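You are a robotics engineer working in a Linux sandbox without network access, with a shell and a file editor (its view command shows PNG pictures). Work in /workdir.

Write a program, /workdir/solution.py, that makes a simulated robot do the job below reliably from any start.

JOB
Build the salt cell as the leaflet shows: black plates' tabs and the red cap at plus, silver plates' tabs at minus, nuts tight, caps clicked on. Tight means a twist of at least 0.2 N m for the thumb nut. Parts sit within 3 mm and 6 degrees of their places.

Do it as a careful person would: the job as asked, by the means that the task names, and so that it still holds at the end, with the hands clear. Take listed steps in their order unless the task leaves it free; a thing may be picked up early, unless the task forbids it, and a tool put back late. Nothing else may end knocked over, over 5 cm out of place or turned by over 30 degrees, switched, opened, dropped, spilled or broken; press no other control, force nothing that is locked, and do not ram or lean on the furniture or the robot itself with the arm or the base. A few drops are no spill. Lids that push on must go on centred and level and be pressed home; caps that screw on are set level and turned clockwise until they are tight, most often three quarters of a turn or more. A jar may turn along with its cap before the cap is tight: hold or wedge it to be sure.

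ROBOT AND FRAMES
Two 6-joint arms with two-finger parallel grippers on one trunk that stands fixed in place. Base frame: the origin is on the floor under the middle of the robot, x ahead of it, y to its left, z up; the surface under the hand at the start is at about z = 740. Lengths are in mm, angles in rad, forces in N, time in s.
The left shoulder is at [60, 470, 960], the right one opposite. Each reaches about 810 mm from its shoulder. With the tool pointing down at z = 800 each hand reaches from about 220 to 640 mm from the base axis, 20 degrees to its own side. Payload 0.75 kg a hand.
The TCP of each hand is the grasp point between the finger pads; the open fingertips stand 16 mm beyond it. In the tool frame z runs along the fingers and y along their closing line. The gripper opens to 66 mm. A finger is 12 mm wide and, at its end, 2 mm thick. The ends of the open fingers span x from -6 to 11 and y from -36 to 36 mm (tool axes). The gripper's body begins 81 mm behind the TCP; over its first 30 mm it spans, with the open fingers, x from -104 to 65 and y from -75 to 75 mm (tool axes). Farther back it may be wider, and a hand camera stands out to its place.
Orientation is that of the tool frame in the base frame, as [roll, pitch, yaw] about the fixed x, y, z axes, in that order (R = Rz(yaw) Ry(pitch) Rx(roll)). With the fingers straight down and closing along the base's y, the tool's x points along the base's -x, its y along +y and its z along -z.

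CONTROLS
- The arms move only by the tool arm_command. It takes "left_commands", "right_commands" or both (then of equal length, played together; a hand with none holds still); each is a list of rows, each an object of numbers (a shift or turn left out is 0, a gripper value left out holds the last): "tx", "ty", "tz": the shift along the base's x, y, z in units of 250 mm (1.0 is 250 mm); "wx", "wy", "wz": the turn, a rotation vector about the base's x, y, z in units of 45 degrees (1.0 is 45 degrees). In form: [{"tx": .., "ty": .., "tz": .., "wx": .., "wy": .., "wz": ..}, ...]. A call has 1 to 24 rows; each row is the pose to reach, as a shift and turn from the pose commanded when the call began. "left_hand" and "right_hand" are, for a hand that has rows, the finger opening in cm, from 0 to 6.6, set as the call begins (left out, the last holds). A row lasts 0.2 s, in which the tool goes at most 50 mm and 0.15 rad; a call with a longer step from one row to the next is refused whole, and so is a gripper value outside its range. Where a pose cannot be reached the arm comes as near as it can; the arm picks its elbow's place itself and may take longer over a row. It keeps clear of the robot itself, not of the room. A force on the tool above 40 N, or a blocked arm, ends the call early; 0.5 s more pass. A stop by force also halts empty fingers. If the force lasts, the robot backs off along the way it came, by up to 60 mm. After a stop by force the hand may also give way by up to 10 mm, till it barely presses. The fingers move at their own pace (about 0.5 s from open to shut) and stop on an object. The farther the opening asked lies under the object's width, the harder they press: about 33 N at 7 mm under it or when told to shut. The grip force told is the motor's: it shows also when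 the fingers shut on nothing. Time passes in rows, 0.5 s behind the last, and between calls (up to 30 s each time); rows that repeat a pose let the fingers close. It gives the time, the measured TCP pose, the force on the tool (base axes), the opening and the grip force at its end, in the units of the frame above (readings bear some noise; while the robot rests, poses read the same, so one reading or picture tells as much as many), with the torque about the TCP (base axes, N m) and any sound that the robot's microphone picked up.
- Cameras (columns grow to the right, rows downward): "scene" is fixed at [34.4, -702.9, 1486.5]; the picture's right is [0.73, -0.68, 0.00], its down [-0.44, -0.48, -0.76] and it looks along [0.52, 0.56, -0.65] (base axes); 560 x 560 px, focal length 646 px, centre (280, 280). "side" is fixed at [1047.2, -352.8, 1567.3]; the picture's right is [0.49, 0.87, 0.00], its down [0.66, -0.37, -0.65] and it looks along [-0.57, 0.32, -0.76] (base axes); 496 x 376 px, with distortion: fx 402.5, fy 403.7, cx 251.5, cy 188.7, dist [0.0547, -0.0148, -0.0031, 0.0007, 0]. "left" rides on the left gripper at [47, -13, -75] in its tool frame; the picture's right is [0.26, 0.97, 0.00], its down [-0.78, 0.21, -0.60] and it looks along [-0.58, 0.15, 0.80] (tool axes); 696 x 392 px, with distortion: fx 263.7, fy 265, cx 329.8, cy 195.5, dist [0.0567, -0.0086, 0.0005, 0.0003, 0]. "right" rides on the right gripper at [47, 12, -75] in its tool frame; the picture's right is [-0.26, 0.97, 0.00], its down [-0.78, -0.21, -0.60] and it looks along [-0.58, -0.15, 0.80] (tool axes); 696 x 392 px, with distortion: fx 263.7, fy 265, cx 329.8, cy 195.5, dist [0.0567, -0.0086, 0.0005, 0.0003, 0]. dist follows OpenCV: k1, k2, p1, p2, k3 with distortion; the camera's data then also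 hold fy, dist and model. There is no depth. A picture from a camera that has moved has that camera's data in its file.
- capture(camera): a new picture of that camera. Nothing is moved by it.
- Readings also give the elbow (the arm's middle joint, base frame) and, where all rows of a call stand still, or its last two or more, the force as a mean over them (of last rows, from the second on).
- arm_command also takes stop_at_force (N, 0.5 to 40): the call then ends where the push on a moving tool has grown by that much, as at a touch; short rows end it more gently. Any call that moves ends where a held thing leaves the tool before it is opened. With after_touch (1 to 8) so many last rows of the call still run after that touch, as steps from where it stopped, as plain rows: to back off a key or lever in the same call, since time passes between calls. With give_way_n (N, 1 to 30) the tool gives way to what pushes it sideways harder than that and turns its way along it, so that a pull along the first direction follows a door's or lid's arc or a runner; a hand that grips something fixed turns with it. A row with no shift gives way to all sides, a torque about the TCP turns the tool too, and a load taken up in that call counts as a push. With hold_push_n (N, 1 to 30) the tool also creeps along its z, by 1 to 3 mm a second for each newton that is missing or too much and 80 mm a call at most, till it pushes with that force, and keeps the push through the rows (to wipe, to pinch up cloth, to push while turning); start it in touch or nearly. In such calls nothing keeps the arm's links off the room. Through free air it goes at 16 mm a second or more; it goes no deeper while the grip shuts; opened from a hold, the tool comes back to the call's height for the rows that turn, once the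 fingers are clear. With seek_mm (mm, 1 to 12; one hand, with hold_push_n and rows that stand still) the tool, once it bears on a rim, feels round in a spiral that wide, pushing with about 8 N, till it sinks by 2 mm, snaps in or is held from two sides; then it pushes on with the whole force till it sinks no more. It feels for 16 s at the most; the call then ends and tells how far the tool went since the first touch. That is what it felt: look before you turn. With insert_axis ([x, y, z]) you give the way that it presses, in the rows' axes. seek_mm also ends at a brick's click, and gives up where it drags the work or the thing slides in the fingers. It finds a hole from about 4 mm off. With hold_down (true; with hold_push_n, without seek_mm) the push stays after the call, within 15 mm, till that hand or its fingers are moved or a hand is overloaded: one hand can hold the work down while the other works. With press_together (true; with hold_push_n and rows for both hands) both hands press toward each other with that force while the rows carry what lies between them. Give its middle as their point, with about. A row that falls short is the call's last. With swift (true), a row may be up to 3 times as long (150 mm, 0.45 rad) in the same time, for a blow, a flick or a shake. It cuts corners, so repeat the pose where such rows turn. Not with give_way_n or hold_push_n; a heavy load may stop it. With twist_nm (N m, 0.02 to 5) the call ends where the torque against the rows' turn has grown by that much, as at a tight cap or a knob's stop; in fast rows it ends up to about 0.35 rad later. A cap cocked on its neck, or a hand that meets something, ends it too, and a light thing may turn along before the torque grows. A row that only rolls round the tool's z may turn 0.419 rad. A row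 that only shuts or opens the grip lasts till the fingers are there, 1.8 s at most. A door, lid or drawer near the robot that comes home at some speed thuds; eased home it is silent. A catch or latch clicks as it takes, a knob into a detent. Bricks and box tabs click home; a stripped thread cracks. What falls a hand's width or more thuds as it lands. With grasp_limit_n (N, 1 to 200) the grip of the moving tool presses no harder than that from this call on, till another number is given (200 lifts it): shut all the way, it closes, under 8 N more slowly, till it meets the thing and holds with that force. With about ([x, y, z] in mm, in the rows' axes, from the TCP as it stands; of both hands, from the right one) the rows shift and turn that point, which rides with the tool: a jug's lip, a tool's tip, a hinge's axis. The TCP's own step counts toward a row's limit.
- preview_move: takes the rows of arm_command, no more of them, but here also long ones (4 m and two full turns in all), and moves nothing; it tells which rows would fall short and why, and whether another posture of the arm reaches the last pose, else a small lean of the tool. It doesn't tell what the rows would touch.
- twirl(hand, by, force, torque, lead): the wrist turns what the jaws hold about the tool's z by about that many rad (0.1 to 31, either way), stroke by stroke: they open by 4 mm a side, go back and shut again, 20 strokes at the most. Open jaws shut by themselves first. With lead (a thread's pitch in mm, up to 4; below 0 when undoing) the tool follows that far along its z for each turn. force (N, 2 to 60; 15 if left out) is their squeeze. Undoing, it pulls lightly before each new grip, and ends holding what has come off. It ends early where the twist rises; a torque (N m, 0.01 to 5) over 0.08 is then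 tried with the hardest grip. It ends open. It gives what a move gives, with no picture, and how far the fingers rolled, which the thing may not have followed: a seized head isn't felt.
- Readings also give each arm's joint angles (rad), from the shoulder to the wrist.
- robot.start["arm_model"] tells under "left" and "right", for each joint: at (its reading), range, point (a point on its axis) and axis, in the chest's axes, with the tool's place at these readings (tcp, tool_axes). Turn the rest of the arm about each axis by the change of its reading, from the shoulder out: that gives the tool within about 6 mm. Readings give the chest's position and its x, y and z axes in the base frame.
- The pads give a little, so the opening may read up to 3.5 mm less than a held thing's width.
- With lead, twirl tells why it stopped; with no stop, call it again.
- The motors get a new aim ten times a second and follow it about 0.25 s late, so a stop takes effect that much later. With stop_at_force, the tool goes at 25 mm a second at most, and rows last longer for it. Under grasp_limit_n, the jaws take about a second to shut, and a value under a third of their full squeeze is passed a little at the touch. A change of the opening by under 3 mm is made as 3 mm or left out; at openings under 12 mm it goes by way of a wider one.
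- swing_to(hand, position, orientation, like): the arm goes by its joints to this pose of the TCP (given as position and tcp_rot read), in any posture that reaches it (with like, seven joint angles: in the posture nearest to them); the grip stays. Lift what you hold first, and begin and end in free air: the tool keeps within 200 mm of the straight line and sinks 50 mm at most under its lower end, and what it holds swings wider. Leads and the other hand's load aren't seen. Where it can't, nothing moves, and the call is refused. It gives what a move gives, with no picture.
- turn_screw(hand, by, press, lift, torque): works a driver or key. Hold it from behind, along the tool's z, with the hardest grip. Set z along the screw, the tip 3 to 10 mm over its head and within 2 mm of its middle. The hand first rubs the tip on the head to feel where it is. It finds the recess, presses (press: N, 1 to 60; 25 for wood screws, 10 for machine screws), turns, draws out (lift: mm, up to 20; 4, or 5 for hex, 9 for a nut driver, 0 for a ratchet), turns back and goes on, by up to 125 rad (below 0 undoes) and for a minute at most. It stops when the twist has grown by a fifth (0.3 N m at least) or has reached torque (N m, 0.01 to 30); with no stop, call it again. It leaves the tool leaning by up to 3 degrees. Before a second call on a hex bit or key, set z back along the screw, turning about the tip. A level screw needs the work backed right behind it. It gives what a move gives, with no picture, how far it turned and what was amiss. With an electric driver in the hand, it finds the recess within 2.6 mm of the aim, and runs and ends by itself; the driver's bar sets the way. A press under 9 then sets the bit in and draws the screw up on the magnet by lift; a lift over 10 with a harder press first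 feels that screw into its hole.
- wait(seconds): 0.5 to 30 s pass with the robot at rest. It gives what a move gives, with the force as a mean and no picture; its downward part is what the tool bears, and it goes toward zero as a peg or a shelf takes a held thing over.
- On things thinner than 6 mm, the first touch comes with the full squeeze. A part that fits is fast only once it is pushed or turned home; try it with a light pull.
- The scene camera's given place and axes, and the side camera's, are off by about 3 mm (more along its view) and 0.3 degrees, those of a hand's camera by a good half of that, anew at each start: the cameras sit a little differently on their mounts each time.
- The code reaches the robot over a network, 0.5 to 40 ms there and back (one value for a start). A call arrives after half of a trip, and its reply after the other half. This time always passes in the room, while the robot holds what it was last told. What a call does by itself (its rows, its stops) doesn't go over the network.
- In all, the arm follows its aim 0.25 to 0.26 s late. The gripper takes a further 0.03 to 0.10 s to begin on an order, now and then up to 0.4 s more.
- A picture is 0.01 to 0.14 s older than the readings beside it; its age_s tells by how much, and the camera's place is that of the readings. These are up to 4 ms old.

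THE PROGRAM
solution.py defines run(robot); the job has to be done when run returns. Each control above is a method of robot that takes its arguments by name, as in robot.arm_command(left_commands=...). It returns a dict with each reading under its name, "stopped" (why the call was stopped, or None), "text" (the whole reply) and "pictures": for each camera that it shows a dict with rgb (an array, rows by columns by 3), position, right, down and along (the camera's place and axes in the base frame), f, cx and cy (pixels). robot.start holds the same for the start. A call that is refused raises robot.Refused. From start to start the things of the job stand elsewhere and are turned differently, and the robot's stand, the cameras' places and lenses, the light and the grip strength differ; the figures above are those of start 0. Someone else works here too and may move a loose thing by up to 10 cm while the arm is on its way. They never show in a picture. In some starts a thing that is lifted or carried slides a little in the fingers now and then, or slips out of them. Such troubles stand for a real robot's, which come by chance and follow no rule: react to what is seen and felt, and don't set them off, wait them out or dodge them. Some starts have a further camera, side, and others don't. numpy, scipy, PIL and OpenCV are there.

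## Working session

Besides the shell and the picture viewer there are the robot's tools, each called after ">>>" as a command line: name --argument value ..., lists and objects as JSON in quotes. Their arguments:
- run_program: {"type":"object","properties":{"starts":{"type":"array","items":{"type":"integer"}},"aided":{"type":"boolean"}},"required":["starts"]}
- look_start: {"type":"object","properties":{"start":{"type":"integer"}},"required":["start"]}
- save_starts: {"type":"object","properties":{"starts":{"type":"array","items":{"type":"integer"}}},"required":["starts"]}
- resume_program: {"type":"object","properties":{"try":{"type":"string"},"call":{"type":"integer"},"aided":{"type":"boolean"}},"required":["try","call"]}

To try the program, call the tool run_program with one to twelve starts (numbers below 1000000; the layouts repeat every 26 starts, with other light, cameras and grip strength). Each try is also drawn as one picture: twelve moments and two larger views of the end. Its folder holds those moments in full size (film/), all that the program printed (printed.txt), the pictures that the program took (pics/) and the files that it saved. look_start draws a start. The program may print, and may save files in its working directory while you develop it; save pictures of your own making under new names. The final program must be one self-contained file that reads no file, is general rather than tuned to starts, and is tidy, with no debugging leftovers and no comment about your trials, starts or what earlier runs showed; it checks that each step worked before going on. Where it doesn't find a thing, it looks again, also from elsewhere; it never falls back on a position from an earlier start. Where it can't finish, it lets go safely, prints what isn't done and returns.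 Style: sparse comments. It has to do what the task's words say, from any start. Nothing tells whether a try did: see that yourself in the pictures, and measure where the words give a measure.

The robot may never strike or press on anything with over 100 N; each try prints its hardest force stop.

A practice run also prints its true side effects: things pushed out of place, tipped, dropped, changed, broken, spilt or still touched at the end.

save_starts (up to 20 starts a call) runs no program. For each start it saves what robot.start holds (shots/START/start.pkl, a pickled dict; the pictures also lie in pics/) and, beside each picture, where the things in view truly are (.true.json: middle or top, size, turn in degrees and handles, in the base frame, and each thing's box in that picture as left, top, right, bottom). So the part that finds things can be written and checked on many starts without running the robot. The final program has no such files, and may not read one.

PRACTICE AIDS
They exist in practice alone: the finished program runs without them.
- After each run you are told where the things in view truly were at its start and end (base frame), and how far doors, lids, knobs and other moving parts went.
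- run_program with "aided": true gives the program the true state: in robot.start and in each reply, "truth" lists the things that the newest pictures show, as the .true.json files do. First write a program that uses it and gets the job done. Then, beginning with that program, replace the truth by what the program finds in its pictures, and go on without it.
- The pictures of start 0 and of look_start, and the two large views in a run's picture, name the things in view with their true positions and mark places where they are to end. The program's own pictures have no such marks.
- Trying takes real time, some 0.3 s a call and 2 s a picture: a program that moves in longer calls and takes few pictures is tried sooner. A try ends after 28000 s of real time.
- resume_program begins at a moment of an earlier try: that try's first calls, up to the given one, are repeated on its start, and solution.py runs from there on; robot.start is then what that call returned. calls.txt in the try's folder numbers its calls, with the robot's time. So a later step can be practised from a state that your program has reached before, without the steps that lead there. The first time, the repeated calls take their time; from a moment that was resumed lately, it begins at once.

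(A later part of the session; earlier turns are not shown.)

```bash
cd /workdir/dev; cat src/g_plan.py src/h_task.py
```

```text
# ---------------------------------------------------------------- choosing grips

PAD = np.concatenate([np.linspace(a, b, 150) for a, b in (
    ((-17.8, 0, -30), (-2.7, 0, 16.4)), ((-2.7, 0, 16.4), (9.3, 0, 16.4)), ((9.3, 0, 16.4), (17.2, 0, -30)))])
TILTS = {np.pi: (12, 20, 28, 35, 39, 42), 0: (0, 12, 22, 30, 36, 41, 45, 49)}  # with the camera on top, and underneath
Grip = namedtuple('Grip', 'cost seat tilt exact')
Leg = namedtuple('Leg', 'cost hand part turn seat berth', defaults=[None] * 5)


def twins(kind, pose):
    """The turns about the upright that leave a part as it is."""
    step = PARTS[kind].symmetry if abs(pose[2, 2]) > 0.7 else 360
    return [frame(R=rot_z(a * DEG)) for a in range(0, 360, step)]


def berths_at(kind, place):
    return [place @ turn for turn in twins(kind, place)] + [place @ FACE_DOWN] * (kind in PLATES)


@cache
def grips(kind, level, overturned=False):
    """The ways to hold a kind that rests at this height: pinched along its x, with the tool leaning along its y.

    Only with the camera on top is the view good enough for exact work. A long part reaches farther when it is held
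    near its end, and a plate also when the tool cants to one side. A cap can be carried by its ends, too.
    """
    facts, rest = PARTS[kind], resting(kind, 0, 0, 0, level)
    sides = (1,) if len(twins(kind, rest)) > 1 else (-1, 1, 0, 2) if 'cap' in kind else (1, -1)
    ends = (1, 1.17, 1.55, 0.3) if facts.spot[1] else (1,)
    shallow, found = 'plate' in kind and level == TABLE, []
    for side, end, roll in product(sides, ends, TILTS):
        spot = carry(rest, np.multiply(facts.spot, [1, side * end, 1]))
        for tilt, cant in product(TILTS[roll], (0, -4.5, 4.5)):
            if cant and not ('plate' in kind and tilt > 35 and not shallow):
                continue
            R = rot_y(cant * DEG) @ pointing(side * np.pi / 2, tilt * DEG, roll)
            bite = min(facts.bite + abs(R[2, 1]) * facts.width / 2, max(spot[2] - TABLE - 0.3, 3.5))
            middle = PAD[np.nonzero(np.diff(PAD @ R[2] < (PAD @ R[2]).min() + bite))[0]].mean(0)
            cost = ((tilt - (10 if shallow else 33)) / 20) ** 2 + max(2 * (end - 1), 8 * (1 - end)) + 2 * bool(cant) + (side not in SIDES)
            exact = (roll > 0) != ('cap' in kind) and not shallow and side in SIDES and end >= 1
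            seat = inv(frame(spot - R @ middle, R)) @ rest
            found.append(Grip(cost, seat @ FACE_DOWN if overturned else seat, tilt, exact))
    return sorted(found, key=cost_of)


class Approach:
    """Tool poses to come down on from `rise` above. What they cost is worked out in full only when asked for.

    At a high cost, the fingertips may come to rest on something up to `short` above their goal.
    """

    def __init__(self, hand, poses, opening, rise, spare, short=0):
        self.hand, self.opening, self.spare, self.short = hand, opening, spare, short
        self.columns = [[shifted(pose, h * UP) for h in np.linspace(0, rise, int(rise / 30) + 2)] for pose in poses]
        self.costs = np.array([hand.strain(pose) for pose in poses])
        self.rolls = np.array([hand.solve(pose)[5] for pose in poses])
        self.settled = np.zeros(len(poses), bool)

    def settle(self, index):
        if not self.settled[index]:
            column = self.columns[index]
            gap = self.hand.room(column, self.opening, spare=self.spare).min()
            if -self.short < gap < 1:
                gap = self.hand.room([shifted(pose, self.short * UP) for pose in column], self.opening, spare=self.spare).min()
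                self.costs[index] += 15
            self.costs[index] = max(self.costs[index], self.hand.strain(column[-1]) - 2, np.inf if gap < 1 else 0)
            self.costs[index] += (max(8 - gap, 0) / 3) ** 2 + 3 * self.hand.nears_leaflet(column, self.opening)
            self.costs[index] += self.hand.dislike(column[0])
            self.settled[index] = True
        return self.costs[index]


class Errand:
    """Taking a kind of part to one of several berths, in a grip that suits."""

    def __init__(self, kind, berths, rise=HOVER, spare=(), suits=lambda grip: True):
        self.kind, self.berths, self.rise, self.spare, self.suits = kind, berths, rise, list(spare), suits
        self.endings = {}

    def leg(self, hands, part, pose=None, spare=()):
        """The cheapest way to do it in one go, from where the part lies or from `pose`."""
        pose, short = (part.pose, 5) if pose is None else (pose, 0)
        turns, opening = twins(self.kind, pose), PARTS[self.kind].opening
        level = max(round(carry(pose, part.corners)[:, 2].min()), TABLE)
        best = Leg(np.inf)
        for hand in hands:
            if max(norm((place[:3, 3] - hand.shoulder)[:2]) for place in (pose, self.berths[0])) > REACH + 50:
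                continue
            for grip in grips(self.kind, level, face_down(self.kind, pose)):
                if grip.cost >= best.cost or not self.suits(grip):
                    continue
                key = hand, grip.seat.round(3).tobytes()
                if key not in self.endings:
                    poses = [berth @ inv(grip.seat) for berth in self.berths]
                    self.endings[key] = Approach(hand, poses, opening, self.rise, self.spare + [part])
                end = self.endings[key]
                if grip.cost + end.costs.min() >= best.cost:
                    continue
                start = Approach(hand, [pose @ turn @ inv(grip.seat) for turn in turns], opening, HOVER, [part, *spare], short)
                winding = 0.3 * abs(start.rolls[:, None] - end.rolls) + 0.1 * abs(start.rolls[:, None] - hand.q[5])
                while True:
                    costs = grip.cost + start.costs[:, None] + end.costs + winding
                    i, j = np.unravel_index(costs.argmin(), costs.shape)
                    if costs[i, j] >= best.cost:
                        break
                    if start.settled[i] and end.settled[j]:
                        best = Leg(costs[i, j], hand, part, turns[i], grip.seat, self.berths[j])
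                    start.settle(i)
                    end.settle(j)
        return best


def free_places(hands, part, obstacles, movable=()):
    """Some well spread poses for a part on the table within these hands' reach, the most promising first.

    The first hand is the one that takes the part from there.
    """
    turns = twins(part.kind, resting(part.kind, 0, 0, 0, TABLE))
    poses = np.array([resting(part.kind, x, y, yaw * DEG, TABLE) for x in range(270, 520, 20)
                      for y in range(-560, 400, 20) for yaw in range(0, 360 // len(turns), 15)])
    costs = norm(poses[:, :3, 3] - part.place, axis=1) / 500
    for hand, tilt in zip(hands, (39, 20)):
        seat = next(grip.seat for grip in grips(part.kind, TABLE + 10) if grip.tilt == tilt)
        wrists = np.array([carry(turn @ inv(seat), -HAND * UP) for turn in turns])
        wrists = wrists @ poses[:, :3, :3].transpose(0, 2, 1) + poses[:, None, :3, 3]
        stretch = np.maximum(abs(norm(wrists - hand.shoulder, axis=-1) - 400) - 110, 0) / 35
        costs += (stretch ** 2 + (np.maximum(PLINTH.hi[0] + 40 - wrists[..., 0], 0) / 12) ** 2).min(1)
    poses, costs = poses[costs < 25], costs[costs < 25]
    rim = shell(*zip(part.low, part.high), 16) @ poses[:, :3, :3].transpose(0, 2, 1) + poses[:, None, :3, 3]
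    gaps = clearance(obstacles, rim).min(1)
    costs += np.where(gaps < 10, np.inf, (np.maximum(45 - gaps, 0) / 22) ** 2)
    costs += [len(in_the_way(pose, movable)) for pose in poses]
    places = []
    while len(places) < 30 and (costs < np.inf).any():
        places.append(poses[costs.argmin()])
        costs[norm((poses - places[-1])[:, :3, [0, 3]] * [90, 1], axis=(1, 2)) < 38] = np.inf
    return places


def uppermost(parts):
    """Those on which none lies that has been found since."""
    rims = [carry(part.pose, shell(*zip(part.low, part.high), 8)) for part in parts]
    return [part for index, part in enumerate(parts) if part.kind not in PLATES or clearance(parts[index + 1:], rims[index]).min() > 0]


def in_the_way(site, parts):
    """The parts that lie where a plate is to be passed on, or where the hand comes down behind it."""
    return [part for part in parts
            if SHAPES['site'][0].distance((part.place - site[:3, 3]) @ site[:3, :3] * [1, 1, 0]) < part.high[0] + 3]


# ---------------------------------------------------------------- handling parts

FAIR = 5  # for a leg that costs less than this, no better one is sought
Relay = namedtuple('Relay', 'cost part place', defaults=[None] * 2)
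Choice = namedtuple('Choice', 'cost what')


class Fitter(Scout):
    """Picks parts up and puts them down."""

    def __init__(self, robot):
        super().__init__(robot)
        self.site = []  # the room that is kept free around the bar while plates are passed on

    def reach_for(self, leg):
        """Brings the open fingers down around a part, after a look at it."""
        hand, part = leg.hand, leg.part

        def over(height):
            return shifted(part.pose @ leg.turn @ inv(leg.seat), height * UP)

        hand.travel(over(HOVER), PARTS[part.kind].opening)
        for _ in range(3):
            view = hand.look()
            if part.match < 0.5:
                raise Lost(part, 'is not where it was')
            turn = truer_way(view, part, [thing for thing in self.world.things if thing.sought and thing is not part])
            if turn is not None:
                self.world.put(part, part.pose @ turn, lying(part.kind, 2, 4))
                raise Trouble(f'the {part.kind} lies another way round')
            if norm(twist_between(hand.pose, over(HOVER))[:2]) < 6:
                break
            hand.go(over(HOVER))
        hand.move([hand.solve(over(height)) for height in (22, 14, 9, 5, 1)], touch=True)
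        short = (hand.pose - over(0))[2, 3]
        if short > 1.7:
            hand.move([hand.solve(over(1 - 0.6 * min(short, 6)))], touch=True)
        LOG('down', round(short, 1), twist_between(over(0), hand.pose)[:3])
        if norm((hand.pose - over(0))[:3, 3]) > 6:
            hand.go(over(HOVER))
            raise Trouble(f'the hand does not get down to the {part.kind}')

    def pick(self, leg):
        hand, part, facts = self.engage(leg.hand), leg.part, PARTS[leg.part.kind]
        with hand.trying(part.pose @ leg.turn @ inv(leg.seat)):
            self.reach_for(leg)
            hand.grip(0)
            if abs(hand.opening - facts.width) > 4:
                hand.grip(facts.opening)
                hand.go(shifted(hand.pose, HOVER * UP))
                raise Lost(part, 'was missed')
        seat = inv(hand.pose) @ part.pose @ leg.turn
        across = abs(leg.seat[1, :3]).argmax()
        R = rot_of(np.cross(seat[:3, across], leg.seat[:3, across])) @ seat[:3, :3]
        spot = carry(inv(leg.seat), [0, 0, 12])
        spot[across] = (part.low + part.high)[across] / 2
        self.world.put(part, hand.pose @ frame(carry(seat, spot) * [1, 0, 1] - R @ spot, R),
                       spread(1, np.multiply(1.5, facts.play)), hand)
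        hand.go(shifted(hand.pose, HOVER * UP), step=16)

    def release(self, hand, rest, doubt, carrier=None):
        part = hand.load
        hand.grip(PARTS[part.kind].opening)
        self.world.put(part, rest, doubt, carrier)

    def set_down(self, leg):
        hand, part = leg.hand, leg.part

        def over(height):
            return shifted(leg.berth @ inv(part.seat), height * UP)

        hand.travel(over(HOVER))
        hand.look()
        hand.move([hand.solve(over(height)) for height in (22, 14, 9, 5, 2)], touch=True)
        slip = twist_between(leg.berth, part.pose) * [1, 1, 0, 0, 0, 1]
        self.release(hand, twisted(leg.berth, slip), lying(part.kind, 2.0, 2.0))
        hand.go(shifted(hand.pose, HOVER * UP), step=16)
        hand.look()

    def shift(self, part, place, spare=()):
        leg = Errand(part.kind, berths_at(part.kind, place), spare=spare).leg(self.hands, part)
        if leg.cost < np.inf:
            self.pick(leg)
            self.set_down(leg)
        return leg.cost < np.inf

    def obstacles(self, *but):
        return [thing for thing in self.world.things + self.site if thing not in but]

    def clear_away(self, part):
        """Moves a part to a free place nearby."""
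        places = free_places([self.nearest(part.place)], part, self.obstacles(part))
        if not any(self.shift(part, place) for place in places[:8]):
            self.drag(part)

    def turn_over(self, plate):
        """Stands a plate that lies face down on its tab, at a lean from which it tips face up, clear of the hand."""
        tab = plate.high * [0, 1, 0]
        lean = frame(tab, rot_x(-65 * DEG)) @ frame(-tab)
        places = free_places([self.nearest(plate.place)], plate, self.obstacles(plate))
        errand = Errand(plate.kind, [place @ lean for place in places], suits=lambda grip: grip.tilt > 40)
        leg = errand.leg(self.hands, plate)
        if leg.cost < np.inf:
            self.pick(leg)
            self.set_down(leg)
        else:
            self.clear_away(plate)
        raise Lost(plate, 'lies face down')

    def drag(self, part):
        """Sets one fingertip into the hole of a part that is beyond a pinch, and draws it nearer."""
        hand = self.engage(self.nearest(part.place))
        tips = np.array([(x, side * 34.1, 16) for x in FINGER_TIP[:2, 0] for side in SIDES])
        holes = [(x, y, 0) for x, y, _ in part.solids[0].holes] or [part.high * UP / 2]
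        hole = min(holes, key=lambda hole: norm(carry(part.pose, hole) - hand.shoulder))
        top = carry(part.pose, part.corners)[:, 2].max()
        rim, obstacles = shell(*zip(part.low, part.high), 8), [thing for thing in self.obstacles(part) if thing.kind != 'rack']

        def over(R, height, by=0):
            hook = carry(part.pose, hole) * [1, 1, 0] + top * UP
            return frame(hook + by + height * UP - R @ tips[np.argmin(tips @ R[2])], R)

        def drawn(by):
            """A long part swings about its far end."""
            if len(holes) == 1:
                return shifted(part.pose, by)
            hook, pivot = carry(part.pose, np.outer([1, -1.3], hole))
            return frame(hook + by, rot_z(heading(hook + by - pivot) - heading(hook - pivot))) @ shifted(part.pose, -hook)

        turns = [pointing(heading(part.place - hand.shoulder) + aside * DEG, tilt * DEG, roll * DEG)
                 for aside, tilt, roll in product(range(-30, 36, 5), range(32, 60, 3), range(10, 360, 20))]
        starts = Approach(hand, [over(R, -2) for R in turns], 66, 20, [part])
        for index in np.argsort(starts.costs)[:600]:
            starts.settle(index)
        ways = [50 * rot_z(a * DEG)[0] for a in range(0, 360, 15)] if len(holes) == 1 else np.outer((-22, 22), part.pose[:3, 0])
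        best = Choice(np.inf, None)
        for way in ways:
            gain = norm(part.place - hand.shoulder) - norm(part.place + way - hand.shoulder)
            gaps = [clearance(obstacles, carry(drawn(way * share), rim)).min() for share in (0, 0.5, 1)]
            if (gain > 5 or gaps[0] < 10) and gaps[1] > min(gaps[0], 9) and gaps[2] > 9:
                for index in np.argsort(np.where(starts.settled, starts.costs, np.inf))[:10]:
                    later = Approach(hand, [over(turns[index], -2, way * k / 4) for k in (1, 2, 3, 4)], 66, 20, [part])
                    cost = starts.settle(index) + max(map(later.settle, range(4))) - gain / 10 - min(gaps[2], 40) / 10
                    best = min(best, Choice(cost, (turns[index], way)), key=cost_of)
        if best.cost == np.inf:
            raise Lost(part, 'is out of reach')
        R, way = best.what
        LOG('drag', way, best.cost, hand.solve(over(R, 0)), hand.room([over(R, -2, way * k) for k in (0, .5, 1)], 66, spare=[part]))
        with hand.trying(over(R, -2)):
            hand.travel(over(R, 20), 66)
            hand.look()
            if part.sought > 15 and part.match < 0.5:
                raise Lost(part, 'is not where it was')
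        hand.move([hand.solve(over(R, height)) for height in (14, 9, 5, 2, -1, -4)], touch=True)
        hand.move([hand.solve(over(R, -4, way * share)) for share in np.linspace(0, 1, 12)[1:]], touch=True)
        moved = (hand.pose - over(R, 0))[:3, 3] * [1, 1, 0]
        hand.go(shifted(hand.pose, 22 * UP), step=8)
        self.world.put(part, drawn(moved), lying(part.kind, 4, 5))
        hand.look()
        LOG('dragged', moved, part.match)
        if part.match < 0.5:
            raise Lost(part, 'did not come along')

    def relay(self, errand, part):
        """The best place to set a part down on its way. A plate, hard to pinch on the table, is laid on the bar."""
        small = [thing for kind in SMALL for thing in self.world.loose(kind)] * ('plate' in part.kind)
        spare = small + self.need('bar') if 'plate' in part.kind else []
        if 'plate' in part.kind:
            bar = spare[-1]
            places = [bar.pose @ turn for turn in twins('bar', bar.pose) if bar.place[2] < TABLE + 5]
            places += free_places(self.hands, part, self.obstacles(*spare, *self.site), small)
            places = [shifted(place, bar.high * UP) for place in places]
        else:
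            hands = [self.nearest(errand.berths[0][:3, 3]), self.nearest(part.place)]
            places = free_places(hands, part, self.obstacles(part))
        found = []
        for place in places:
            cost = errand.leg(self.hands, part, place, spare).cost + len(in_the_way(place, small))
            if cost < np.inf:
                cost += Errand(part.kind, berths_at(part.kind, place), spare=spare).leg(self.hands, part).cost
            if cost < np.inf:
                if 'plate' in part.kind:
                    cost += 4 * (not self.bar_under(place)) + 8 * len(self.on_bar(part, place))
                found.append(Relay(cost, part, place))
                if len(found) > 7 or found[-1].cost < FAIR:
                    break
        return min(found, key=cost_of, default=Relay(np.inf))

    def bar_under(self, place):
        bar, = self.world.loose('bar')
        return norm(bar.place + bar.high * UP - place[:3, 3]) < 8 and abs(bar.pose[:3, 0] @ place[:3, 0]) > 0.99

    def on_bar(self, part, place):
        """The plates that have to come off the bar before it can bear this one at a place."""
        bar, = self.world.loose('bar')
        spine = carry(bar.pose, np.outer(np.linspace(-1, 1, 9), bar.high * [0, 1, 0]))
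        return [other for kind in PLATES for other in self.world.loose(kind) if other.place[2] > bar.place[2]
                and clearance([other], spine).min() < 8 and not (other is part and self.bar_under(place))]

    def pass_on(self, part, place):
        bar = self.world.loose('bar') * ('plate' in part.kind)
        if bar:
            self.site = [Thing('site', place)]
            small = [thing for kind in SMALL for thing in self.world.loose(kind)]
            for other in self.on_bar(part, place) + in_the_way(place, small):
                self.clear_away(other)
            if not self.bar_under(place) and not self.shift(bar[0], shifted(place, -bar[0].high * UP)):
                raise Lost(bar[0], 'cannot be laid under the plate')
            place = shifted(place, (bar[0].place - place[:3, 3]) * [1, 1, 0])
        if not self.shift(part, place, bar):
            raise Lost(part, 'cannot be passed on')

    def fetch(self, errand):
        """Gets a part into a grip that suits the errand, by way of the table if need be."""
        for number in range(4):
            parts = sorted(uppermost(self.need(errand.kind)), key=lambda part: norm(part.place - self.hands[0].shoulder))
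            for part in parts:
                if face_down(part.kind, part.pose):
                    self.turn_over(part)
            direct, relay = Leg(np.inf), Relay(np.inf)
            for part in parts:
                if direct.cost > FAIR:
                    direct = min(direct, errand.leg(self.hands, part), key=cost_of)
            for part in parts:
                if direct.cost > FAIR and relay.cost == np.inf:
                    relay = self.relay(errand, part)
            if direct.cost < relay.cost + 2 + 5 * number:
                self.pick(direct)
                return direct
            if relay.cost < np.inf:
                self.pass_on(relay.part, relay.place)
            else:
                self.drag(parts[0])
        raise Trouble(f'no way was found to take a {errand.kind}')

    def put_aside(self, hand):
        part = hand.load
        for place in free_places([hand], part, self.obstacles(part)):
            berths = berths_at(part.kind, place)
            ending = Approach(hand, [berth @ inv(part.seat) for berth in berths], PARTS[part.kind].opening, HOVER, [part])
            best = ending.costs.argmin()
            if ending.settle(best) < 12:
                return self.set_down(Leg(0, hand, part, berth=berths[best]))
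        raise Trouble(f'there is no place for the {part.kind}')

    def recover(self, trouble):
        """Empties the hand and looks for what has gone astray."""
        if isinstance(trouble, Lost) and trouble.part in self.world.things:
            self.world.things.remove(trouble.part)
            self.interest = np.exp(-norm(SPOTS - trouble.part.place, axis=1) / 90)
            self.patience[:] = 1
            self.search([trouble.part.kind], 12)
        elif self.active.load:
            self.put_aside(self.active)

    def persist(self, action, *arguments):
        """Does something, and begins it anew after a trouble."""
        trouble = None
        for _ in range(12):
            try:
                if trouble:
                    self.recover(trouble)
                return action(*arguments)
            except Trouble as new:
                LOG('TROUBLE', new)
                trouble = new
        raise trouble
```

```bash
cd /workdir/dev; cat src/i_build.py; cat xh2.py xf.py devlib.py devrun.py; ls /workdir /workdir/runs | tail -40
```

```text
# ---------------------------------------------------------------- the job

NOSE = 2 * DEG  # a plate comes down with its near hole first
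STACK_TOP = BOSS_TOP + 50
NUT_TURNS, PITCH = 5.5, 1.0
TIGHT, PIECES = 0.2, 6
LOOSE_FITS = RACKED + ('ring',)
BEHIND = box('wood', (0, 300), (-100, 145), (-20, 20))


def steps():
    """The leaflet's steps: each part's kind and its place in the cell's frame."""
    layers, level = [], BOSS_TOP
    for kind in ('black plate', 'silver plate') * 2:
        layers += [(kind, (0, 0, level))] + [('ring', (0, side * ROD_Y, level + 2)) for side in (1, -1)]
        level += 10
    layers += [('black plate', (0, 0, level)), ('bar', (0, 0, level + 2))]
    layers += [('nut', (0, side * ROD_Y, STACK_TOP)) for side in (1, -1)]
    return layers + [('red cap', (POST_X, POST_Y, HEAD_TOP)), ('black cap', (-POST_X, POST_Y, HEAD_TOP))]


class Builder(Fitter):
    def errand(self, kind, place, top):
        cell = self.world.cell
        berths = [cell.pose @ frame(place) @ turn for turn in twins(kind, frame())]
        below = [thing for thing in self.world.things if thing.carrier is cell and thing.kind in LOOSE_FITS]
        return Errand(kind, berths, top - place[2] + 25, below * (kind in LOOSE_FITS), lambda grip: grip.exact)

    def thread(self, leg, berth, top):
        """Pokes at the tips till the held part's holes take them. Gives the tool's pose for a height over the tips."""
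        hand, part, cell = leg.hand, leg.part, self.world.cell
        holes = np.array([(x, y, 0) for x, y, _ in part.solids[0].holes] or [0 * UP])
        tips = carry(berth, holes) * [1, 1, 0] + top * UP
        aside = np.zeros(3)

        def over(height, nose=0.0):
            lean = frame(holes[0], rot_x(nose * (len(holes) > 1))) @ frame(-holes[0])
            return cell.pose @ shifted(berth, aside + (top - berth[2, 3] + height) * UP) @ lean @ inv(part.seat)

        def offsets():
            return carry(inv(cell.pose) @ part.pose, holes) - tips

        hand.travel(over(22, NOSE))
        hand.look()
        for attempt in range(12):
            if attempt % 4 == 0:
                hand.go(over(10, NOSE), step=13)
                hand.look()
            hand.move([hand.solve(over(height, NOSE)) for height in (11, 7, 4, 1, -2, -5, -8)[attempt % 4 == 0:]], touch=True)
            felt = offsets()
            self.world.blur(cell, lying('cell', 0.3, 0.1))
            hand.look()
            seen = offsets()
            LOG('poke', attempt, felt.ravel(), seen.ravel(), aside[:2], round(part.match, 2))
            miss, tried = seen[:, :2].mean(0), aside[:2].copy()
            if np.all(seen[:, 2] < [-3.7, -1.8][:len(holes)]) and np.all(norm(seen[:, :2], axis=1) < 3):
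                if part.kind not in LOOSE_FITS:
                    return over
                aside[:2] = miss
                hand.go(over(seen[0, 2] - 9, NOSE), step=4, touch=True)
                LOG('on', offsets().ravel())
                if offsets()[0, 2] < seen[0, 2] - 4.5:
                    return over
            aside[:2] = tried - 0.4 * np.clip(miss, -3, 3)
            hand.go(over(8, NOSE), step=10)
        if 'cap' in part.kind:
            part.seat = part.seat @ END_FOR_END
        raise Trouble(f'the {part.kind} does not go on')

    def lower(self, hand, over, level):
        """Lowers a part along the rods in short stages, as far as it will go."""
        def height():
            return hand.load.place[2] - self.world.cell.place[2] - ROD_TOP

        floor = level + 2 - ROD_TOP
        for _ in range(5):
            before = height()
            if before > floor + 4:
                hand.go(over(max(before - 18, floor)), step=9, touch=True)
                LOG('low', carry(inv(self.world.cell.pose), hand.load.place))
                if height() > max(before - 5, floor + 4):
                    hand.look()

    def confirm(self, hand, part):
        """Whether a part shows in its place, from here or from above."""
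        for roll in (None, 0, -1.3, 1.3):
            if roll is not None:
                hand.travel(hand.vantage(part.place, roll, 200).pose, 66)
            hand.look()
            LOG('confirm', part.kind, part.sought, round(part.match, 2), part.seat[:3, 3])
            if part.match > 0.55:
                return True
        return False

    def lay(self, kind, place):
        top = POST_TOP if 'cap' in kind else ROD_TOP
        leg = self.fetch(self.errand(kind, place, top))
        hand, part, cell = leg.hand, leg.part, self.world.cell
        berth = inv(cell.pose) @ leg.berth
        try:
            with hand.trying(leg.berth @ inv(leg.seat)):
                over = self.thread(leg, berth, top)
            if kind in LOOSE_FITS:
                self.lower(hand, over, place[2])
        except Lost:
            if norm(carry(inv(cell.pose), part.place)[:2] - place[:2]) > 5:
                raise
        clear = shifted(hand.pose, (cell.place[2] + top + 15 - part.place[2]) * UP)
        rest = shifted(berth, {'nut': NUT_TURNS * PITCH, 'red cap': 1, 'black cap': 1}.get(kind, 0) * UP)
        self.release(hand, cell.pose @ rest, spread([0.5, 0.5, 0.4], [0.1, 0.1, 0.4]), cell)
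        self.world.blur(cell, lying('cell', 0.3, 0.1))
        hand.go(clear)
        if not self.confirm(hand, part):
            raise Lost(part, 'is not in its place')
        return leg

    def come_down(self, hand, pose, opening):
        """Brings a hand down to a tool pose that is given in the cell's frame."""
        cell = self.world.cell
        self.engage(hand).travel(shifted(cell.pose @ pose, 25 * UP), opening)
        hand.look()
        hand.go(cell.pose @ pose, step=7, touch=opening == 0)

    def let_go(self, hand, opening):
        hand.follow([hand.q], opening, pause=2, touch=True)
        hand.go(shifted(hand.pose, 25 * UP))
        self.world.blur(self.world.cell, lying('cell', 0.3, 0.1))
        hand.look()

    def over_crown(self, cap):
        """The best hand, and tool pose in the cell's frame, to set the shut fingertips on a cap."""
        cell, best = self.world.cell, Vantage(np.inf, None, None)
        crown, edges = carry(cap.pose, (CAP_LENGTH - 1) * UP), FINGER_TIP[:2] * [1, 0, 1]
        for hand in self.hands:
            turns = [pointing(heading(crown - hand.shoulder) + aside * DEG, tilt * DEG, roll)
                     for aside, tilt, roll in product((0, -20, 20), range(10, 70, 5), TILTS)]
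            poses = [frame(crown - R @ edges[np.argmin(edges @ R[2])], R) for R in turns]
            approach = Approach(hand, poses, 0, 25, [cap])
            for index, pose in enumerate(poses):
                cost = approach.settle(index) + 3 * (1 + pose[2, 2])
                best = min(best, Vantage(cost, hand, inv(cell.pose) @ pose), key=cost_of)
        return best

    def snap_on(self, leg):
        """Pushes a cap straight down, harder each time, till it clicks: on its crown, or else in a pinch."""
        cap, opening = leg.part, PARTS[leg.part.kind].opening
        pinch = Vantage(0, leg.hand, cap.seat @ inv(leg.seat))
        for pinching in (False, True):
            cost, hand, pose = pinch if pinching else self.over_crown(cap)
            if cost == np.inf or self.clicked():
                continue
            LOG('cap', hand.side, cost, np.arccos(-pose[2, 2]) / DEG, pose[2, 0])
            with hand.trying(self.world.cell.pose @ pose):
                self.come_down(hand, pose, opening * pinching)
                hand.grip(0)
                rest, lever, stopped = hand.aim, forward(hand.q)[1][2], None
                for force in range(5, 38, 4):
                    if not stopped and not self.clicked():
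                        stopped = hand.send([rest - force * lever / hand.STIFFNESS] * 3)
                        LOG('press', force, FORCE(hand), hand.heard, (hand.tool(hand.joints(hand.reply)) - self.world.cell.pose @ pose)[:3, 3])
                hand.arrive(stopped or hand.send([rest] * 2))
                self.world.blur(cap, spread([0, 0, 1], 0))
                self.let_go(hand, opening)
                LOG('snapped', cap.seat[:3, 3], cap.match)
        if not self.clicked():
            raise Trouble(f'the {cap.kind} has not clicked')

    def clicked(self):
        return any('snap' in hand.heard for hand in self.hands)

    def sweep(self, nut, hand):
        """The longest arc of tool poses, in the cell's frame, on which a hand can turn a nut clockwise."""
        cell = self.world.cell
        axis, best = cell.pose @ frame((*nut.seat[:2, 3], STACK_TOP + 2)), []
        for grip in grips('nut', TABLE + STACK_TOP):
            poses = [axis @ frame(R=rot_z(-a * DEG)) @ inv(grip.seat) for a in range(0, 540, 3)]
            arc = []
            for pose, gap in zip(poses, hand.room(poses, PARTS['nut'].opening, spare=[nut])):
                if gap < 3 or hand.strain(pose) > 5 or hand.nears_leaflet([pose], 66):
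                    arc = []
                elif arc and abs(hand.solve(pose) - hand.solve(arc[-1])).max() > 0.15:
                    arc = [pose]
                else:
                    arc = arc + [pose]
                if len(best) < len(arc) <= 55:
                    best = arc
        return inv(cell.pose) @ np.reshape(best, (-1, 4, 4))

    def stroke(self, hand, poses):
        """Turns the shut fingers along tool poses and brings them back open. Gives the twist after each piece of the way.

        A stop ends the stroke early. Pads that cam off the nut count as a twist beyond measure for the rest of it.
        """
        path, twists = [hand.solve(self.world.cell.pose @ pose) for pose in poses], []
        for piece in np.array_split(path[1:], PIECES):
            stopped = hand.follow(piece, 0, pause=0 if twists else 3, touch=True)
            empty = 'left the tool' in (stopped or '') or hand.opening < PARTS['nut'].width - 5
            if stopped or empty:
                self.let_go(hand, PARTS['nut'].opening)
                self.persist(self.come_down, hand, poses[0], PARTS['nut'].opening)
                return twists + [np.inf] * (PIECES - len(twists)) * bool(twists and empty)
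            twists.append(-hand.pose[:3, 2] @ hand.reply[hand.side + '_ft_torque'] / abs(hand.pose[2, 2]))
        hand.follow(path[-2::-1], 36, pause=2)
        return twists

    def tighten(self, nut):
        """Turns a nut till the twist has stood well above that of its free run. The pads slip before the thread is at risk.

        A stretched arm feels only part of the twist, so less of it will do once the nut has long been down.
        """
        hand, arc = max(((hand, self.sweep(nut, hand)) for hand in self.hands), key=lambda pair: len(pair[1]))
        if len(arc) < 11:
            raise Trouble('there is no room to turn the nut')
        share, free, excess, turns_down = (len(arc) - 1) * 3 / 360, [], 0, 0
        marks = np.linspace(0, len(arc) - 1, max(int(len(arc) / 2.5) + 2, PIECES + 1))
        poses = [twisted(arc[int(k)], k % 1 * twist_between(arc[int(k)], arc[int(np.ceil(k))])) for k in marks]
        self.persist(self.come_down, hand, poses[0], PARTS['nut'].opening)
        for number in range(int(2.5 * NUT_TURNS / share)):
            twists = self.stroke(hand, poses)
            if len(free) > 2 and nut.seat[2, 3] < STACK_TOP + 2 * PITCH:
                rises = np.minimum(twists - np.median(free, 0)[:len(twists)], 2 * TIGHT)
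                excess = max(excess + np.sum(rises - TIGHT / (2 if turns_down < 2.5 else 5)) / PIECES, 0)
                LOG('stroke', number, rises, len(twists), round(excess, 2), nut.seat[2, 3].round(1), round(nut.match, 2), TRUTH(self, nut))
            else:
                LOG('free', number, np.array(twists), nut.seat[2, 3].round(1))
            if excess > 1.5 * TIGHT:
                return self.let_go(hand, PARTS['nut'].opening)
            if not excess and turns_down < 1.5 and np.isfinite(twists).sum() == PIECES:
                free.append(twists)
            turns_down += share * (nut.seat[2, 3] < STACK_TOP + PITCH / 2)
            nut.seat[2, 3] = max(nut.seat[2, 3] - share * PITCH, STACK_TOP - 0.5)
            if number % 3 == 0:
                self.world.blur(nut, spread([0, 0, 0.4], 0))
                self.world.blur(self.world.cell, lying('cell', 0.3, 0.1))
                hand.look()
        self.let_go(hand, PARTS['nut'].opening)
        raise Trouble('the nut does not get tight')

    def clear_behind(self):
        """Brings forward the small parts that the stack would hide from the hands."""
        for _ in range(12):
            small = [part for kind in SMALL for part in self.world.loose(kind)]
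            hidden = [part for part in small if BEHIND.distance(carry(inv(self.world.cell.pose), part.place)) < 0]
            if hidden:
                self.clear_away(min(hidden, key=lambda part: norm(part.place - self.nearest(part.place).shoulder)))

    def fit(self, kind, place):
        for hand in self.hands:
            hand.heard = ''
        leg = self.persist(self.lay, kind, place)
        if kind == 'nut':
            self.tighten(leg.part)
        elif 'cap' in kind:
            self.persist(self.snap_on, leg)

    def withdraw(self):
        """Puts down what is held and takes the hands out of the way."""
        with suppress(Trouble):
            if self.active.load:
                self.put_aside(self.active)
        for hand in self.hands:
            with suppress(Trouble):
                hand.park()


def run(robot):
    builder, left = Builder(robot), steps()
    try:
        builder.persist(builder.survey)
        with suppress(Trouble):
            builder.persist(builder.clear_behind)
        while left:
            builder.fit(*left[0])
            left.pop(0)
    except Trouble as trouble:
        print(f'Stopped, since {trouble}. Not done: ' + ', '.join(kind for kind, _ in left))
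    builder.withdraw()

def near(w,kind,xy): return min((t for t in w.things if t.kind==kind),key=lambda t:norm(t.place[:2]-xy))
def pinch(R,height,clear=0.3):
    up=R.T@UP;tips=np.array([[-1.7,0,16.4],[8.5,0,16.4]]);low=tips[np.argmin(tips@up)]
    return low+up*(height-clear)
def F(a): return np.array(a.reply[a.side+'_contact_force'])
def servo(a,goal,tol=.6,n=6,tag='',look=True):
    for i in range(n):
        if look: v=a.look()
        G=goal();e=twist_between(a.pose,G);print('  ',tag,i,tw(e),F(a))
        if norm(e[:2])<tol and abs(e[2])<2: break
        a.follow([a.solve(G)])
    return v if look else None
def truth_of(rb,name,xy):
    ts=[t for t in rb.truth or [] if name in t['name']]
    if ts: t=min(ts,key=lambda t:norm(np.array(t['centre'][:2])-xy));return {k:t[k] for k in t if k not in('box','name','size')}
def FORCE(a): return F(a)
def TRUTH(b,t):
    x=truth_of(b.robot,'nut',t.place[:2]);return x and x['yaw']
_run=run
def run(robot):
    global LOG
    rb=Spy(robot);out=open('log.txt','w');B=[];t0=time.time()
    def LOG(*a):
        print('%4d %4.0f p%d'%(rb.n,getattr(rb,'last',{'t':0})['t'],NPIC[0]),*a,file=out,flush=True)
        if a[0]=='TROUBLE': print(rb.n,*a)
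    ob=World.observe;cp=Arm.capture;last=[None]
    def capture(h):
        if last[0]: snap(*last[0],'v',1)
        v=cp(h);last[0]=(v,h.world);return v
    def observe(w,c,v,*a):
        r=ob(w,c,v,*a);last[0]=None
        if getattr(v,'done',0): NPIC[0]-=1
        v.done=1;snap(v,w,'v',1);return r
    World.observe=observe;Arm.capture=capture
    pk=Fitter.pick
    def pick(b,leg):
        P=leg.part.pose@leg.turn@inv(leg.seat)
        LOG('PICK',leg.hand.side,leg.part.kind,leg.part.place.round(),'->',leg.berth[:3,3].round(),'cost %.1f tilt %.0f %s'%(leg.cost,np.arccos(-P[2,2])/DEG,'top' if P[2,0]>.01 else 'under'))
        pk(b,leg);LOG('held',leg.hand.opening,tw(twist_between(leg.seat,leg.part.seat)))
    Fitter.pick=pick
    sv=Scout.survey
    def survey(b):
        sv(b);B.append(b);keep('cal',b.world);LOG('survey',b.world.cell.place,[k for k in PARTS if b.missing(k)])
    Scout.survey=survey
    ps=Fitter.recover
    def recover(b,t): keep('tr%d'%rb.n,b.world);ps(b,t)
    Fitter.recover=recover
    global DETECT
    def DETECT(kind,score,share,pose,odd=0):
        if share>.6: LOG('det',kind,'%.2f %.2f'%(score,share),pose[:3,3].round())
    _run(rb)
    print('real %.0f cpu %.0f pics %d'%(time.time()-t0,time.process_time(),NPIC[0]))

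import pickle, time
np.set_printoptions(precision=2,suppress=True,linewidth=170)
KIND={'anode plate':'black plate','cathode plate':'silver plate','clamp bar':'bar','spacer ring':'ring','thumb nut':'nut'}
def tpose(t):
    y=t['yaw']*DEG;c=np.array(t['centre'],float);c[2]=t['foot_top_z'][0]
    if 'plate' in t['name']:
        R=rot_z(y+np.pi/2);return frame(c-R[:,1]*10.9,R)
    return frame(c,rot_z(y-np.pi/2))
def draw(v,bodies,s=1.5,box=None):
    im=cv2.resize((v.rgb*np.where(v.free>0,1,.7)[...,None]).astype(np.uint8),None,fx=s,fy=s,interpolation=cv2.INTER_CUBIC)
    pts,px,n,g,m,o=v.model_edges(bodies)
    if len(px):
        off,w=v.picture_edges(px,n,m,np.full(len(px),3.));ok=(w*np.exp(-.5*off**2)).max(1)>.2
        for p,k in zip(px,ok): cv2.circle(im,tuple(np.round((p+.5)*s-.5).astype(int)),1,(0,255,0) if k else (255,0,255),-1)
    if box is not None: im=im[int(box[1]*s):int(box[3]*s),int(box[0]*s):int(box[2]*s)]
    return im
def bodies_of(w): return [(t.solids,t.pose) for t in w.things]
def tw(t): return np.r_[t[:3],t[3:]/DEG]
def LOG(*a): print('   ',*a)
DETS=[]
def DETECT(kind,score,share,pose,odd=0): DETS.append((kind,score,share,pose,odd))
def SCAN(*a): pass
def SNAP(*a): pass

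class Spy:
    def __init__(s,rb): s.rb=rb;s.start=rb.start;s.Refused=rb.Refused;s.log=[];s.n=0;s.truth=None
    def arm_command(s,**k):
        r=s.rb.arm_command(**k);s.n+=1;s.last=r
        if r['stopped']: print('  STOP',s.n,r['stopped'])
        for key in r:
            if 'reach' in key or 'sound' in key or 'heard' in key or 'micro' in key: print('  ',s.n,key,r[key])
        return r
    def capture(s,camera):
        r=s.rb.capture(camera=camera);s.n+=1;s.pic=r['pictures'][camera];s.truth=r.get('truth');return r
    def __getattr__(s,k): return getattr(s.rb,k)
NPIC=[0]
def snap(v,w,tag,s=1.5):
    NPIC[0]+=1
    cv2.imwrite('d%03d_%s.jpg'%(NPIC[0],tag),draw(v,bodies_of(w),s)[...,::-1],[1,92])
SNAP=snap
def raw(rb,cam,tag):
    NPIC[0]+=1;p=rb.capture(camera=cam)['pictures'][cam]
    cv2.imwrite('d%03d_%s.png'%(NPIC[0],tag),np.asarray(p['rgb'])[...,::-1]);return p
def keep(name,w,*more):
    A=[m for m in w.members if isinstance(m,Arm)];R=[a.robot for a in A]
    for a in A: v=a.sample_view;a.lens=(*v.focal,*v.centre,v.lens)
    st=dict(doubt=w.doubt,members=[{k:(getattr(v,'side',getattr(v,'kind',None)) if k=='carrier' else {kk:vv for kk,vv in v.items() if kk not in('truth','pictures')} if k=='reply' else v) for k,v in m.__dict__.items() if k not in('robot','world','camera','solids','sample_view')} for m in w.members],things=[w.members.index(t) for t in w.things],more=more)
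    pickle.dump(st,open(name+'.pkl','wb'))
def restore(path,rb):
    st=pickle.load(open(path,'rb'));w=World();w.doubt=st['doubt'];arms={}
    for d in st['members']:
        if 'side' in d:
            m=Hand.__new__(Hand);m.__dict__.update(d);m.robot,m.world,m.heard,m.shunned=rb,w,'',[];m.whites=d.get('whites') or [d['white']]*3;m.white=np.mean(m.whites,0);m.unsure=.5;arms[m.side]=m
        else:
            m=Thing(d['kind'],d['seat']);m.slots=d['slots'];m.carrier=d['carrier']
        w.members.append(m)
    for m in w.members:
        if isinstance(m,Thing):
            m.carrier=arms.get(m.carrier) if m.carrier not in('cell','jig') else [t for t in w.members if getattr(t,'kind','')==m.carrier][-1]
            if m.kind in arms: arms[m.kind].camera=m
    w.things=[w.members[i] for i in st['things']]
    for a in arms.values():
        if a.side+'_joint angles' in rb.start: a.reply=rb.start;a.arrive()
        a.sample_view=View(dict(zip(('f','fy','cx','cy','dist'),a.lens),rgb=np.zeros((392,696,3))),a.camera.pose,a.camera.seat,66) if hasattr(a,'lens') else None
    return w,arms
def resume(path,rb):
    w,arms=restore(path,rb);b=Builder.__new__(Builder);b.robot,b.world,b.hands,b.site=rb,w,[arms['right'],arms['left']],[]
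    b.active=b.hands[0];b.chance=np.random.default_rng(0);b.interest=np.ones(len(SPOTS));b.patience=np.ones(len(SPOTS));b.at_work=True;b.proof=PROOF;return b
042_start40
042_start45
043_start24
043_start27
043_start29
043_start33
043_start34
043_start35
043_start38
043_start43
043_start46
043_start47
043_start58
043_start71
044_start52
044_start53
044_start55
044_start56
044_start57
044_start59
044_start60
044_start63
044_start65
044_start70
044_start73
044_start75
045_start52
045_start53
045_start63
045_start70
046_start52
046_start53
046_start54
046_start58
046_start60
046_start61
046_start63
046_start66
046_start68
046_start73
```

```bash
cd /workdir/runs/046_start60; ls | head -80; cat log.txt | head -70; cat printed.txt | head -40
```

```text
cal.pkl
calls.txt
d001_v.jpg
d002_v.jpg
d003_v.jpg
d004_v.jpg
d005_v.jpg
d006_v.jpg
d007_v.jpg
d008_v.jpg
d009_v.jpg
d010_v.jpg
d011_v.jpg
d012_v.jpg
d013_v.jpg
d014_v.jpg
d015_v.jpg
d016_v.jpg
d017_v.jpg
d018_v.jpg
d019_v.jpg
d020_v.jpg
d021_v.jpg
d022_v.jpg
d023_v.jpg
d024_v.jpg
d025_v.jpg
d026_v.jpg
d027_v.jpg
d028_v.jpg
d029_v.jpg
d030_v.jpg
d031_v.jpg
d032_v.jpg
d033_v.jpg
d034_v.jpg
d035_v.jpg
d036_v.jpg
d037_v.jpg
d038_v.jpg
film
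film.png
log.txt
pics
printed.txt
solution.py
tr118.pkl
tr39.pkl
   6   15 p2 det silver plate 0.59 0.71 [ 567. -296.  754.]
   6   15 p2 det ring 0.95 1.00 [465. -74. 740.]
   6   15 p2 det ring 0.58 1.00 [ 400. -201.  740.]
   6   15 p2 det ring 0.47 0.78 [ 356. -353.  740.]
   6   15 p2 det black cap 0.62 0.97 [ 430. -129.  748.]
   8   25 p3 det silver plate 0.61 0.69 [ 568. -293.  754.]
  10   35 p4 det ring 0.65 0.92 [357. -24. 740.]
  10   35 p4 det nut 0.30 0.96 [384.  19. 740.]
  10   35 p4 det nut 0.26 0.96 [ 434. -267.  740.]
  10   35 p4 det red cap 0.48 1.00 [359. 120. 748.]
  13   47 p5 det black plate 0.59 0.97 [618. 148. 754.]
  13   47 p5 det black plate 0.49 0.79 [653. 242. 740.]
  19   67 p8 det black plate 0.55 0.73 [638. 226. 754.]
  19   67 p8 det black plate 0.52 0.91 [654. 305. 754.]
  19   67 p8 det ring 0.68 0.87 [449. 278. 740.]
  19   67 p8 det ring 0.62 1.00 [464. 366. 740.]
  21   71 p9 det black plate 0.50 0.90 [638. 226. 754.]
  21   71 p9 det ring 0.73 1.00 [396. 216. 740.]
  24   78 p10 det silver plate 0.69 1.00 [ 564. -378.  754.]
  24   78 p10 det silver plate 0.51 0.75 [ 564. -298.  754.]
  24   78 p10 det bar 0.57 1.00 [ 564. -458.  754.]
  24   78 p10 det ring 0.60 0.77 [ 401. -416.  740.]
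  26   82 p11 det silver plate 0.56 0.74 [ 564. -297.  754.]
  26   82 p11 det ring 0.59 0.75 [ 355. -357.  740.]
  26   82 p11 det ring 0.55 0.66 [ 402. -416.  740.]
  28   86 p12 det silver plate 0.68 0.97 [ 564. -297.  754.]
  28   86 p12 det ring 0.66 0.91 [ 401. -416.  740.]
  28   86 p12 det ring 0.62 0.71 [ 355. -356.  740.]
  30   90 p13 det ring 0.73 1.00 [ 355. -357.  740.]
  30   90 p13 survey [ 549.4  -102.19  740.14] []
  30   90 p13 PICK right bar [ 564. -457.  754.] -> [290. 140. 740.] cost 7.9 tilt 12 under
  33   97 p14 down -0.4 [-0.82 -0.12 -0.44]
  35  100 p14 held 27.2 [-0.97  0.   -0.42 -0.    0.08 -0.  ]
  36  104 p14 DROP bar [ 552. -148.  856.] 10
  39  108 p14 TROUBLE the bar slipped out of the fingers
  41  110 p15 det bar 0.49 0.88 [ 544. -262.  756.]
  41  110 p15 PICK right bar [ 544. -262.  756.] -> [290. 140. 740.] cost 10.8 tilt 49 under
  44  120 p16 down -0.0 [-0.32  0.03 -0.02]
  46  123 p16 held 26.8 [ 0.75 -0.   -0.35 -0.    0.14  0.  ]
  52  133 p18 PICK left black plate [621. 136. 754.] -> [290. 143. 748.] cost 1.6 tilt 28 top
  58  157 p19 ways black plate [  0.   -15.42   0.   -15.49]
  59  159 p19 down 1.2 [ 0.8  -0.64  1.23]
  61  162 p19 held 49.0 [-2.12 -0.    0.76  0.   -0.45 -0.  ]
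  67  172 p21 PICK right black plate [290. 143. 748.] -> [ 550. -102.  768.] cost 1.2 tilt 28 top
  71  184 p22 ways black plate [  0.   -14.34   0.   -14.22]
  72  186 p22 down -0.7 [-0.31  0.04 -0.72]
  74  189 p22 held 49.2 [-0.55  0.   -0.82  0.   -0.16  0.  ]
  80  197 p25 poke 0 [ 1.63  2.16 -0.19  1.49  2.06  3.63] [1.62 1.97 0.27 1.65 1.95 2.29] [0. 0.] 0.96
  83  200 p26 poke 1 [1.75 0.3  0.13 2.28 0.21 4.01] [1.54 0.17 0.25 2.05 0.15 2.4 ] [-0.65 -0.78] 0.97
  86  204 p27 poke 2 [1.   0.08 0.08 1.43 0.   3.7 ] [1.06 0.18 0.41 1.59 0.15 2.43] [-1.37 -0.85] 0.97
  89  207 p28 poke 3 [ 0.26 -0.19  0.4   0.6  -0.27  4.19] [ 0.27 -0.19  0.65  0.59 -0.23  3.06] [-1.9  -0.91] 0.97
  94  212 p30 poke 4 [0.13 1.49 0.07 0.45 1.4  3.85] [-0.01  1.14  0.25  0.33  1.12  2.48] [-2.07 -0.83] 0.96
  97  215 p31 poke 5 [0.94 0.17 0.07 1.5  0.07 3.97] [0.86 0.17 0.26 1.43 0.14 2.57] [-2.14 -1.28] 0.97
 100  219 p32 poke 6 [-0.93 -0.86  0.08 -0.59 -0.95  3.85] [-0.93 -0.93  0.31 -0.55 -0.96  2.47] [-2.6  -1.34] 0.97
 103  223 p33 poke 7 [0.14 0.97 0.05 0.42 0.88 3.86] [0.14 1.01 0.35 0.44 0.98 2.39] [-2.3  -0.96] 1.0
 108  227 p35 poke 8 [-0.32  0.37  0.21  0.06  0.27  4.27] [-0.42  0.46  0.38  0.01  0.43  2.64] [-2.42 -1.36] 1.0
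 111  231 p36 poke 9 [ 0.43 -0.68 -0.03  1.11 -0.77  3.9 ] [ 0.48 -0.86  0.24  1.18 -0.89  2.51] [-2.33 -1.54] 0.98
 114  234 p37 poke 10 [-0.89  0.41  0.21 -0.54  0.31  4.25] [-0.92  0.37  0.36 -0.47  0.34  2.59] [-2.67 -1.19] 0.97
 117  238 p38 poke 11 [ 0.43 -0.03  0.31  1.06 -0.12  4.17] [0.3  0.03 0.4  0.9  0.01 2.52] [-2.39 -1.33] 0.96
 118  239 p38 TROUBLE the black plate does not go on
 118  239 p38 TROUBLE there is no place for the black plate
 118  239 p38 TROUBLE there is no place for the black plate
 118  239 p38 TROUBLE there is no place for the black plate
 118  239 p38 TROUBLE there is no place for the black plate
 118  239 p38 TROUBLE there is no place for the black plate
 118  239 p38 TROUBLE there is no place for the black plate
 118  239 p38 TROUBLE there is no place for the black plate
 118  239 p38 TROUBLE there is no place for the black plate
 118  239 p38 TROUBLE there is no place for the black plate
 118  239 p38 TROUBLE there is no place for the black plate
39 TROUBLE the bar slipped out of the fingers
118 TROUBLE the black plate does not go on
118 TROUBLE there is no place for the black plate
118 TROUBLE there is no place for the black plate
118 TROUBLE there is no place for the black plate
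118 TROUBLE there is no place for the black plate
118 TROUBLE there is no place for the black plate
118 TROUBLE there is no place for the black plate
118 TROUBLE there is no place for the black plate
118 TROUBLE there is no place for the black plate
118 TROUBLE there is no place for the black plate
118 TROUBLE there is no place for the black plate
Stopped, since there is no place for the black plate. Not done: black plate, silver plate, black plate, silver plate, black plate, bar
real 425 cpu 73 pics 38
```

```bash
cd /workdir/dev; cat tl.py; python tl.py '/workdir/runs/046_start60/d02[3-6]_v.jpg' 2 1.3; cat /workdir/dev/xp.py; ls /workdir/runs/046_start60/pics | head -50
```

```text
import sys,glob,cv2,numpy as np
from u import save,tile
# usage: tl.py glob ncols scale [x0 y0 x1 y1 as fractions]
F=sum([sorted(glob.glob(g)) for g in sys.argv[1].split(',')],[]);n=int(sys.argv[2]);s=float(sys.argv[3]);b=[float(x) for x in sys.argv[4:8]] or [0,0,1,1]
ims=[]
for f in F:
    im=cv2.imread(f)[...,::-1];h,w=im.shape[:2];im=im[int(b[1]*h):int(b[3]*h),int(b[0]*w):int(b[2]*w)]
    im=cv2.resize(im,None,fx=s,fy=s,interpolation=cv2.INTER_CUBIC if s>1 else cv2.INTER_AREA).copy();cv2.putText(im,f.split('/')[-1][1:-4],(3,im.shape[0]-5),0,.5,(255,80,0),2);ims.append(im)
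print(len(ims));save('a',tile(ims,n))
4
def steps():
    return [(k,(0,0,BOSS_TOP+2*i)) for i,k in enumerate(['black plate','silver plate']*2+['black plate','bar'])]
RNG=[];DROPS=[];CUR=[0]
_tv=Hand.travel
def _travel(h,goal,opening=None):
    part=h.load
    if not RNG: RNG.append(np.random.default_rng(int(abs(h.robot.start['left_position'][0]*10+h.world.hands_seed))))
    r=RNG[0]
    if part and part.kind in RACKED and DROPS.count(CUR[0])<1+CUR[0]%2 and r.random()<.6:
        path=h.route(goal,h.opening) or []
        for _ in range(12):
            k=int(len(path)*.5*r.random()**2);T=h.tool(path[k]) if k else h.pose
            T=twisted(T,np.r_[r.normal(0,14,2),0,0,0,r.normal(0,.4)]);c=carry(T@part.seat,part.corners)
            if clearance([h.world.cell],c).min()>10 and c[:,2].min()<860 and h.strain(T)<8 and h.room([T],h.opening,part)[0]>8:
                DROPS.append(CUR[0]);h.follow(path[:k]+[h.solve(T)]);LOG('DROP',part.kind,part.place.round(),round(heading(part.pose[:3,1])/DEG))
                h.grip(h.opening+8);h.grip(0);h.move([h.q]);break
    _tv(h,goal,opening)
_fit=Builder.fit
def fit(b,kind,place):
    _fit(b,kind,place);CUR[0]+=1
Builder.fit=fit;Hand.travel=_travel
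World.hands_seed=0
_wi=Scout.survey
def _survey(b):
    _wi(b);RNG[:]=[np.random.default_rng(int(sum(abs(t.place).sum() for t in b.world.things)))]
Scout.survey=_survey
Builder.clear_behind=lambda b:None
000_left.json
000_left.png
000_right.json
000_right.png
000_scene.json
000_scene.png
000_side.json
000_side.png
005_right.json
005_right.png
008_right.json
008_right.png
011_right.json
011_right.png
014_right.json
014_right.png
018_left.json
018_left.png
021_left.json
021_left.png
024_left.json
024_left.png
027_left.json
027_left.png
029_left.json
029_left.png
033_right.json
033_right.png
036_right.json
036_right.png
038_right.json
038_right.png
041_right.json
041_right.png
044_right.json
044_right.png
055_right.json
055_right.png
058_right.json
058_right.png
064_right.json
064_right.png
068_right.json
068_right.png
077_left.json
077_left.png
083_left.json
083_left.png
087_left.json
087_left.png
```

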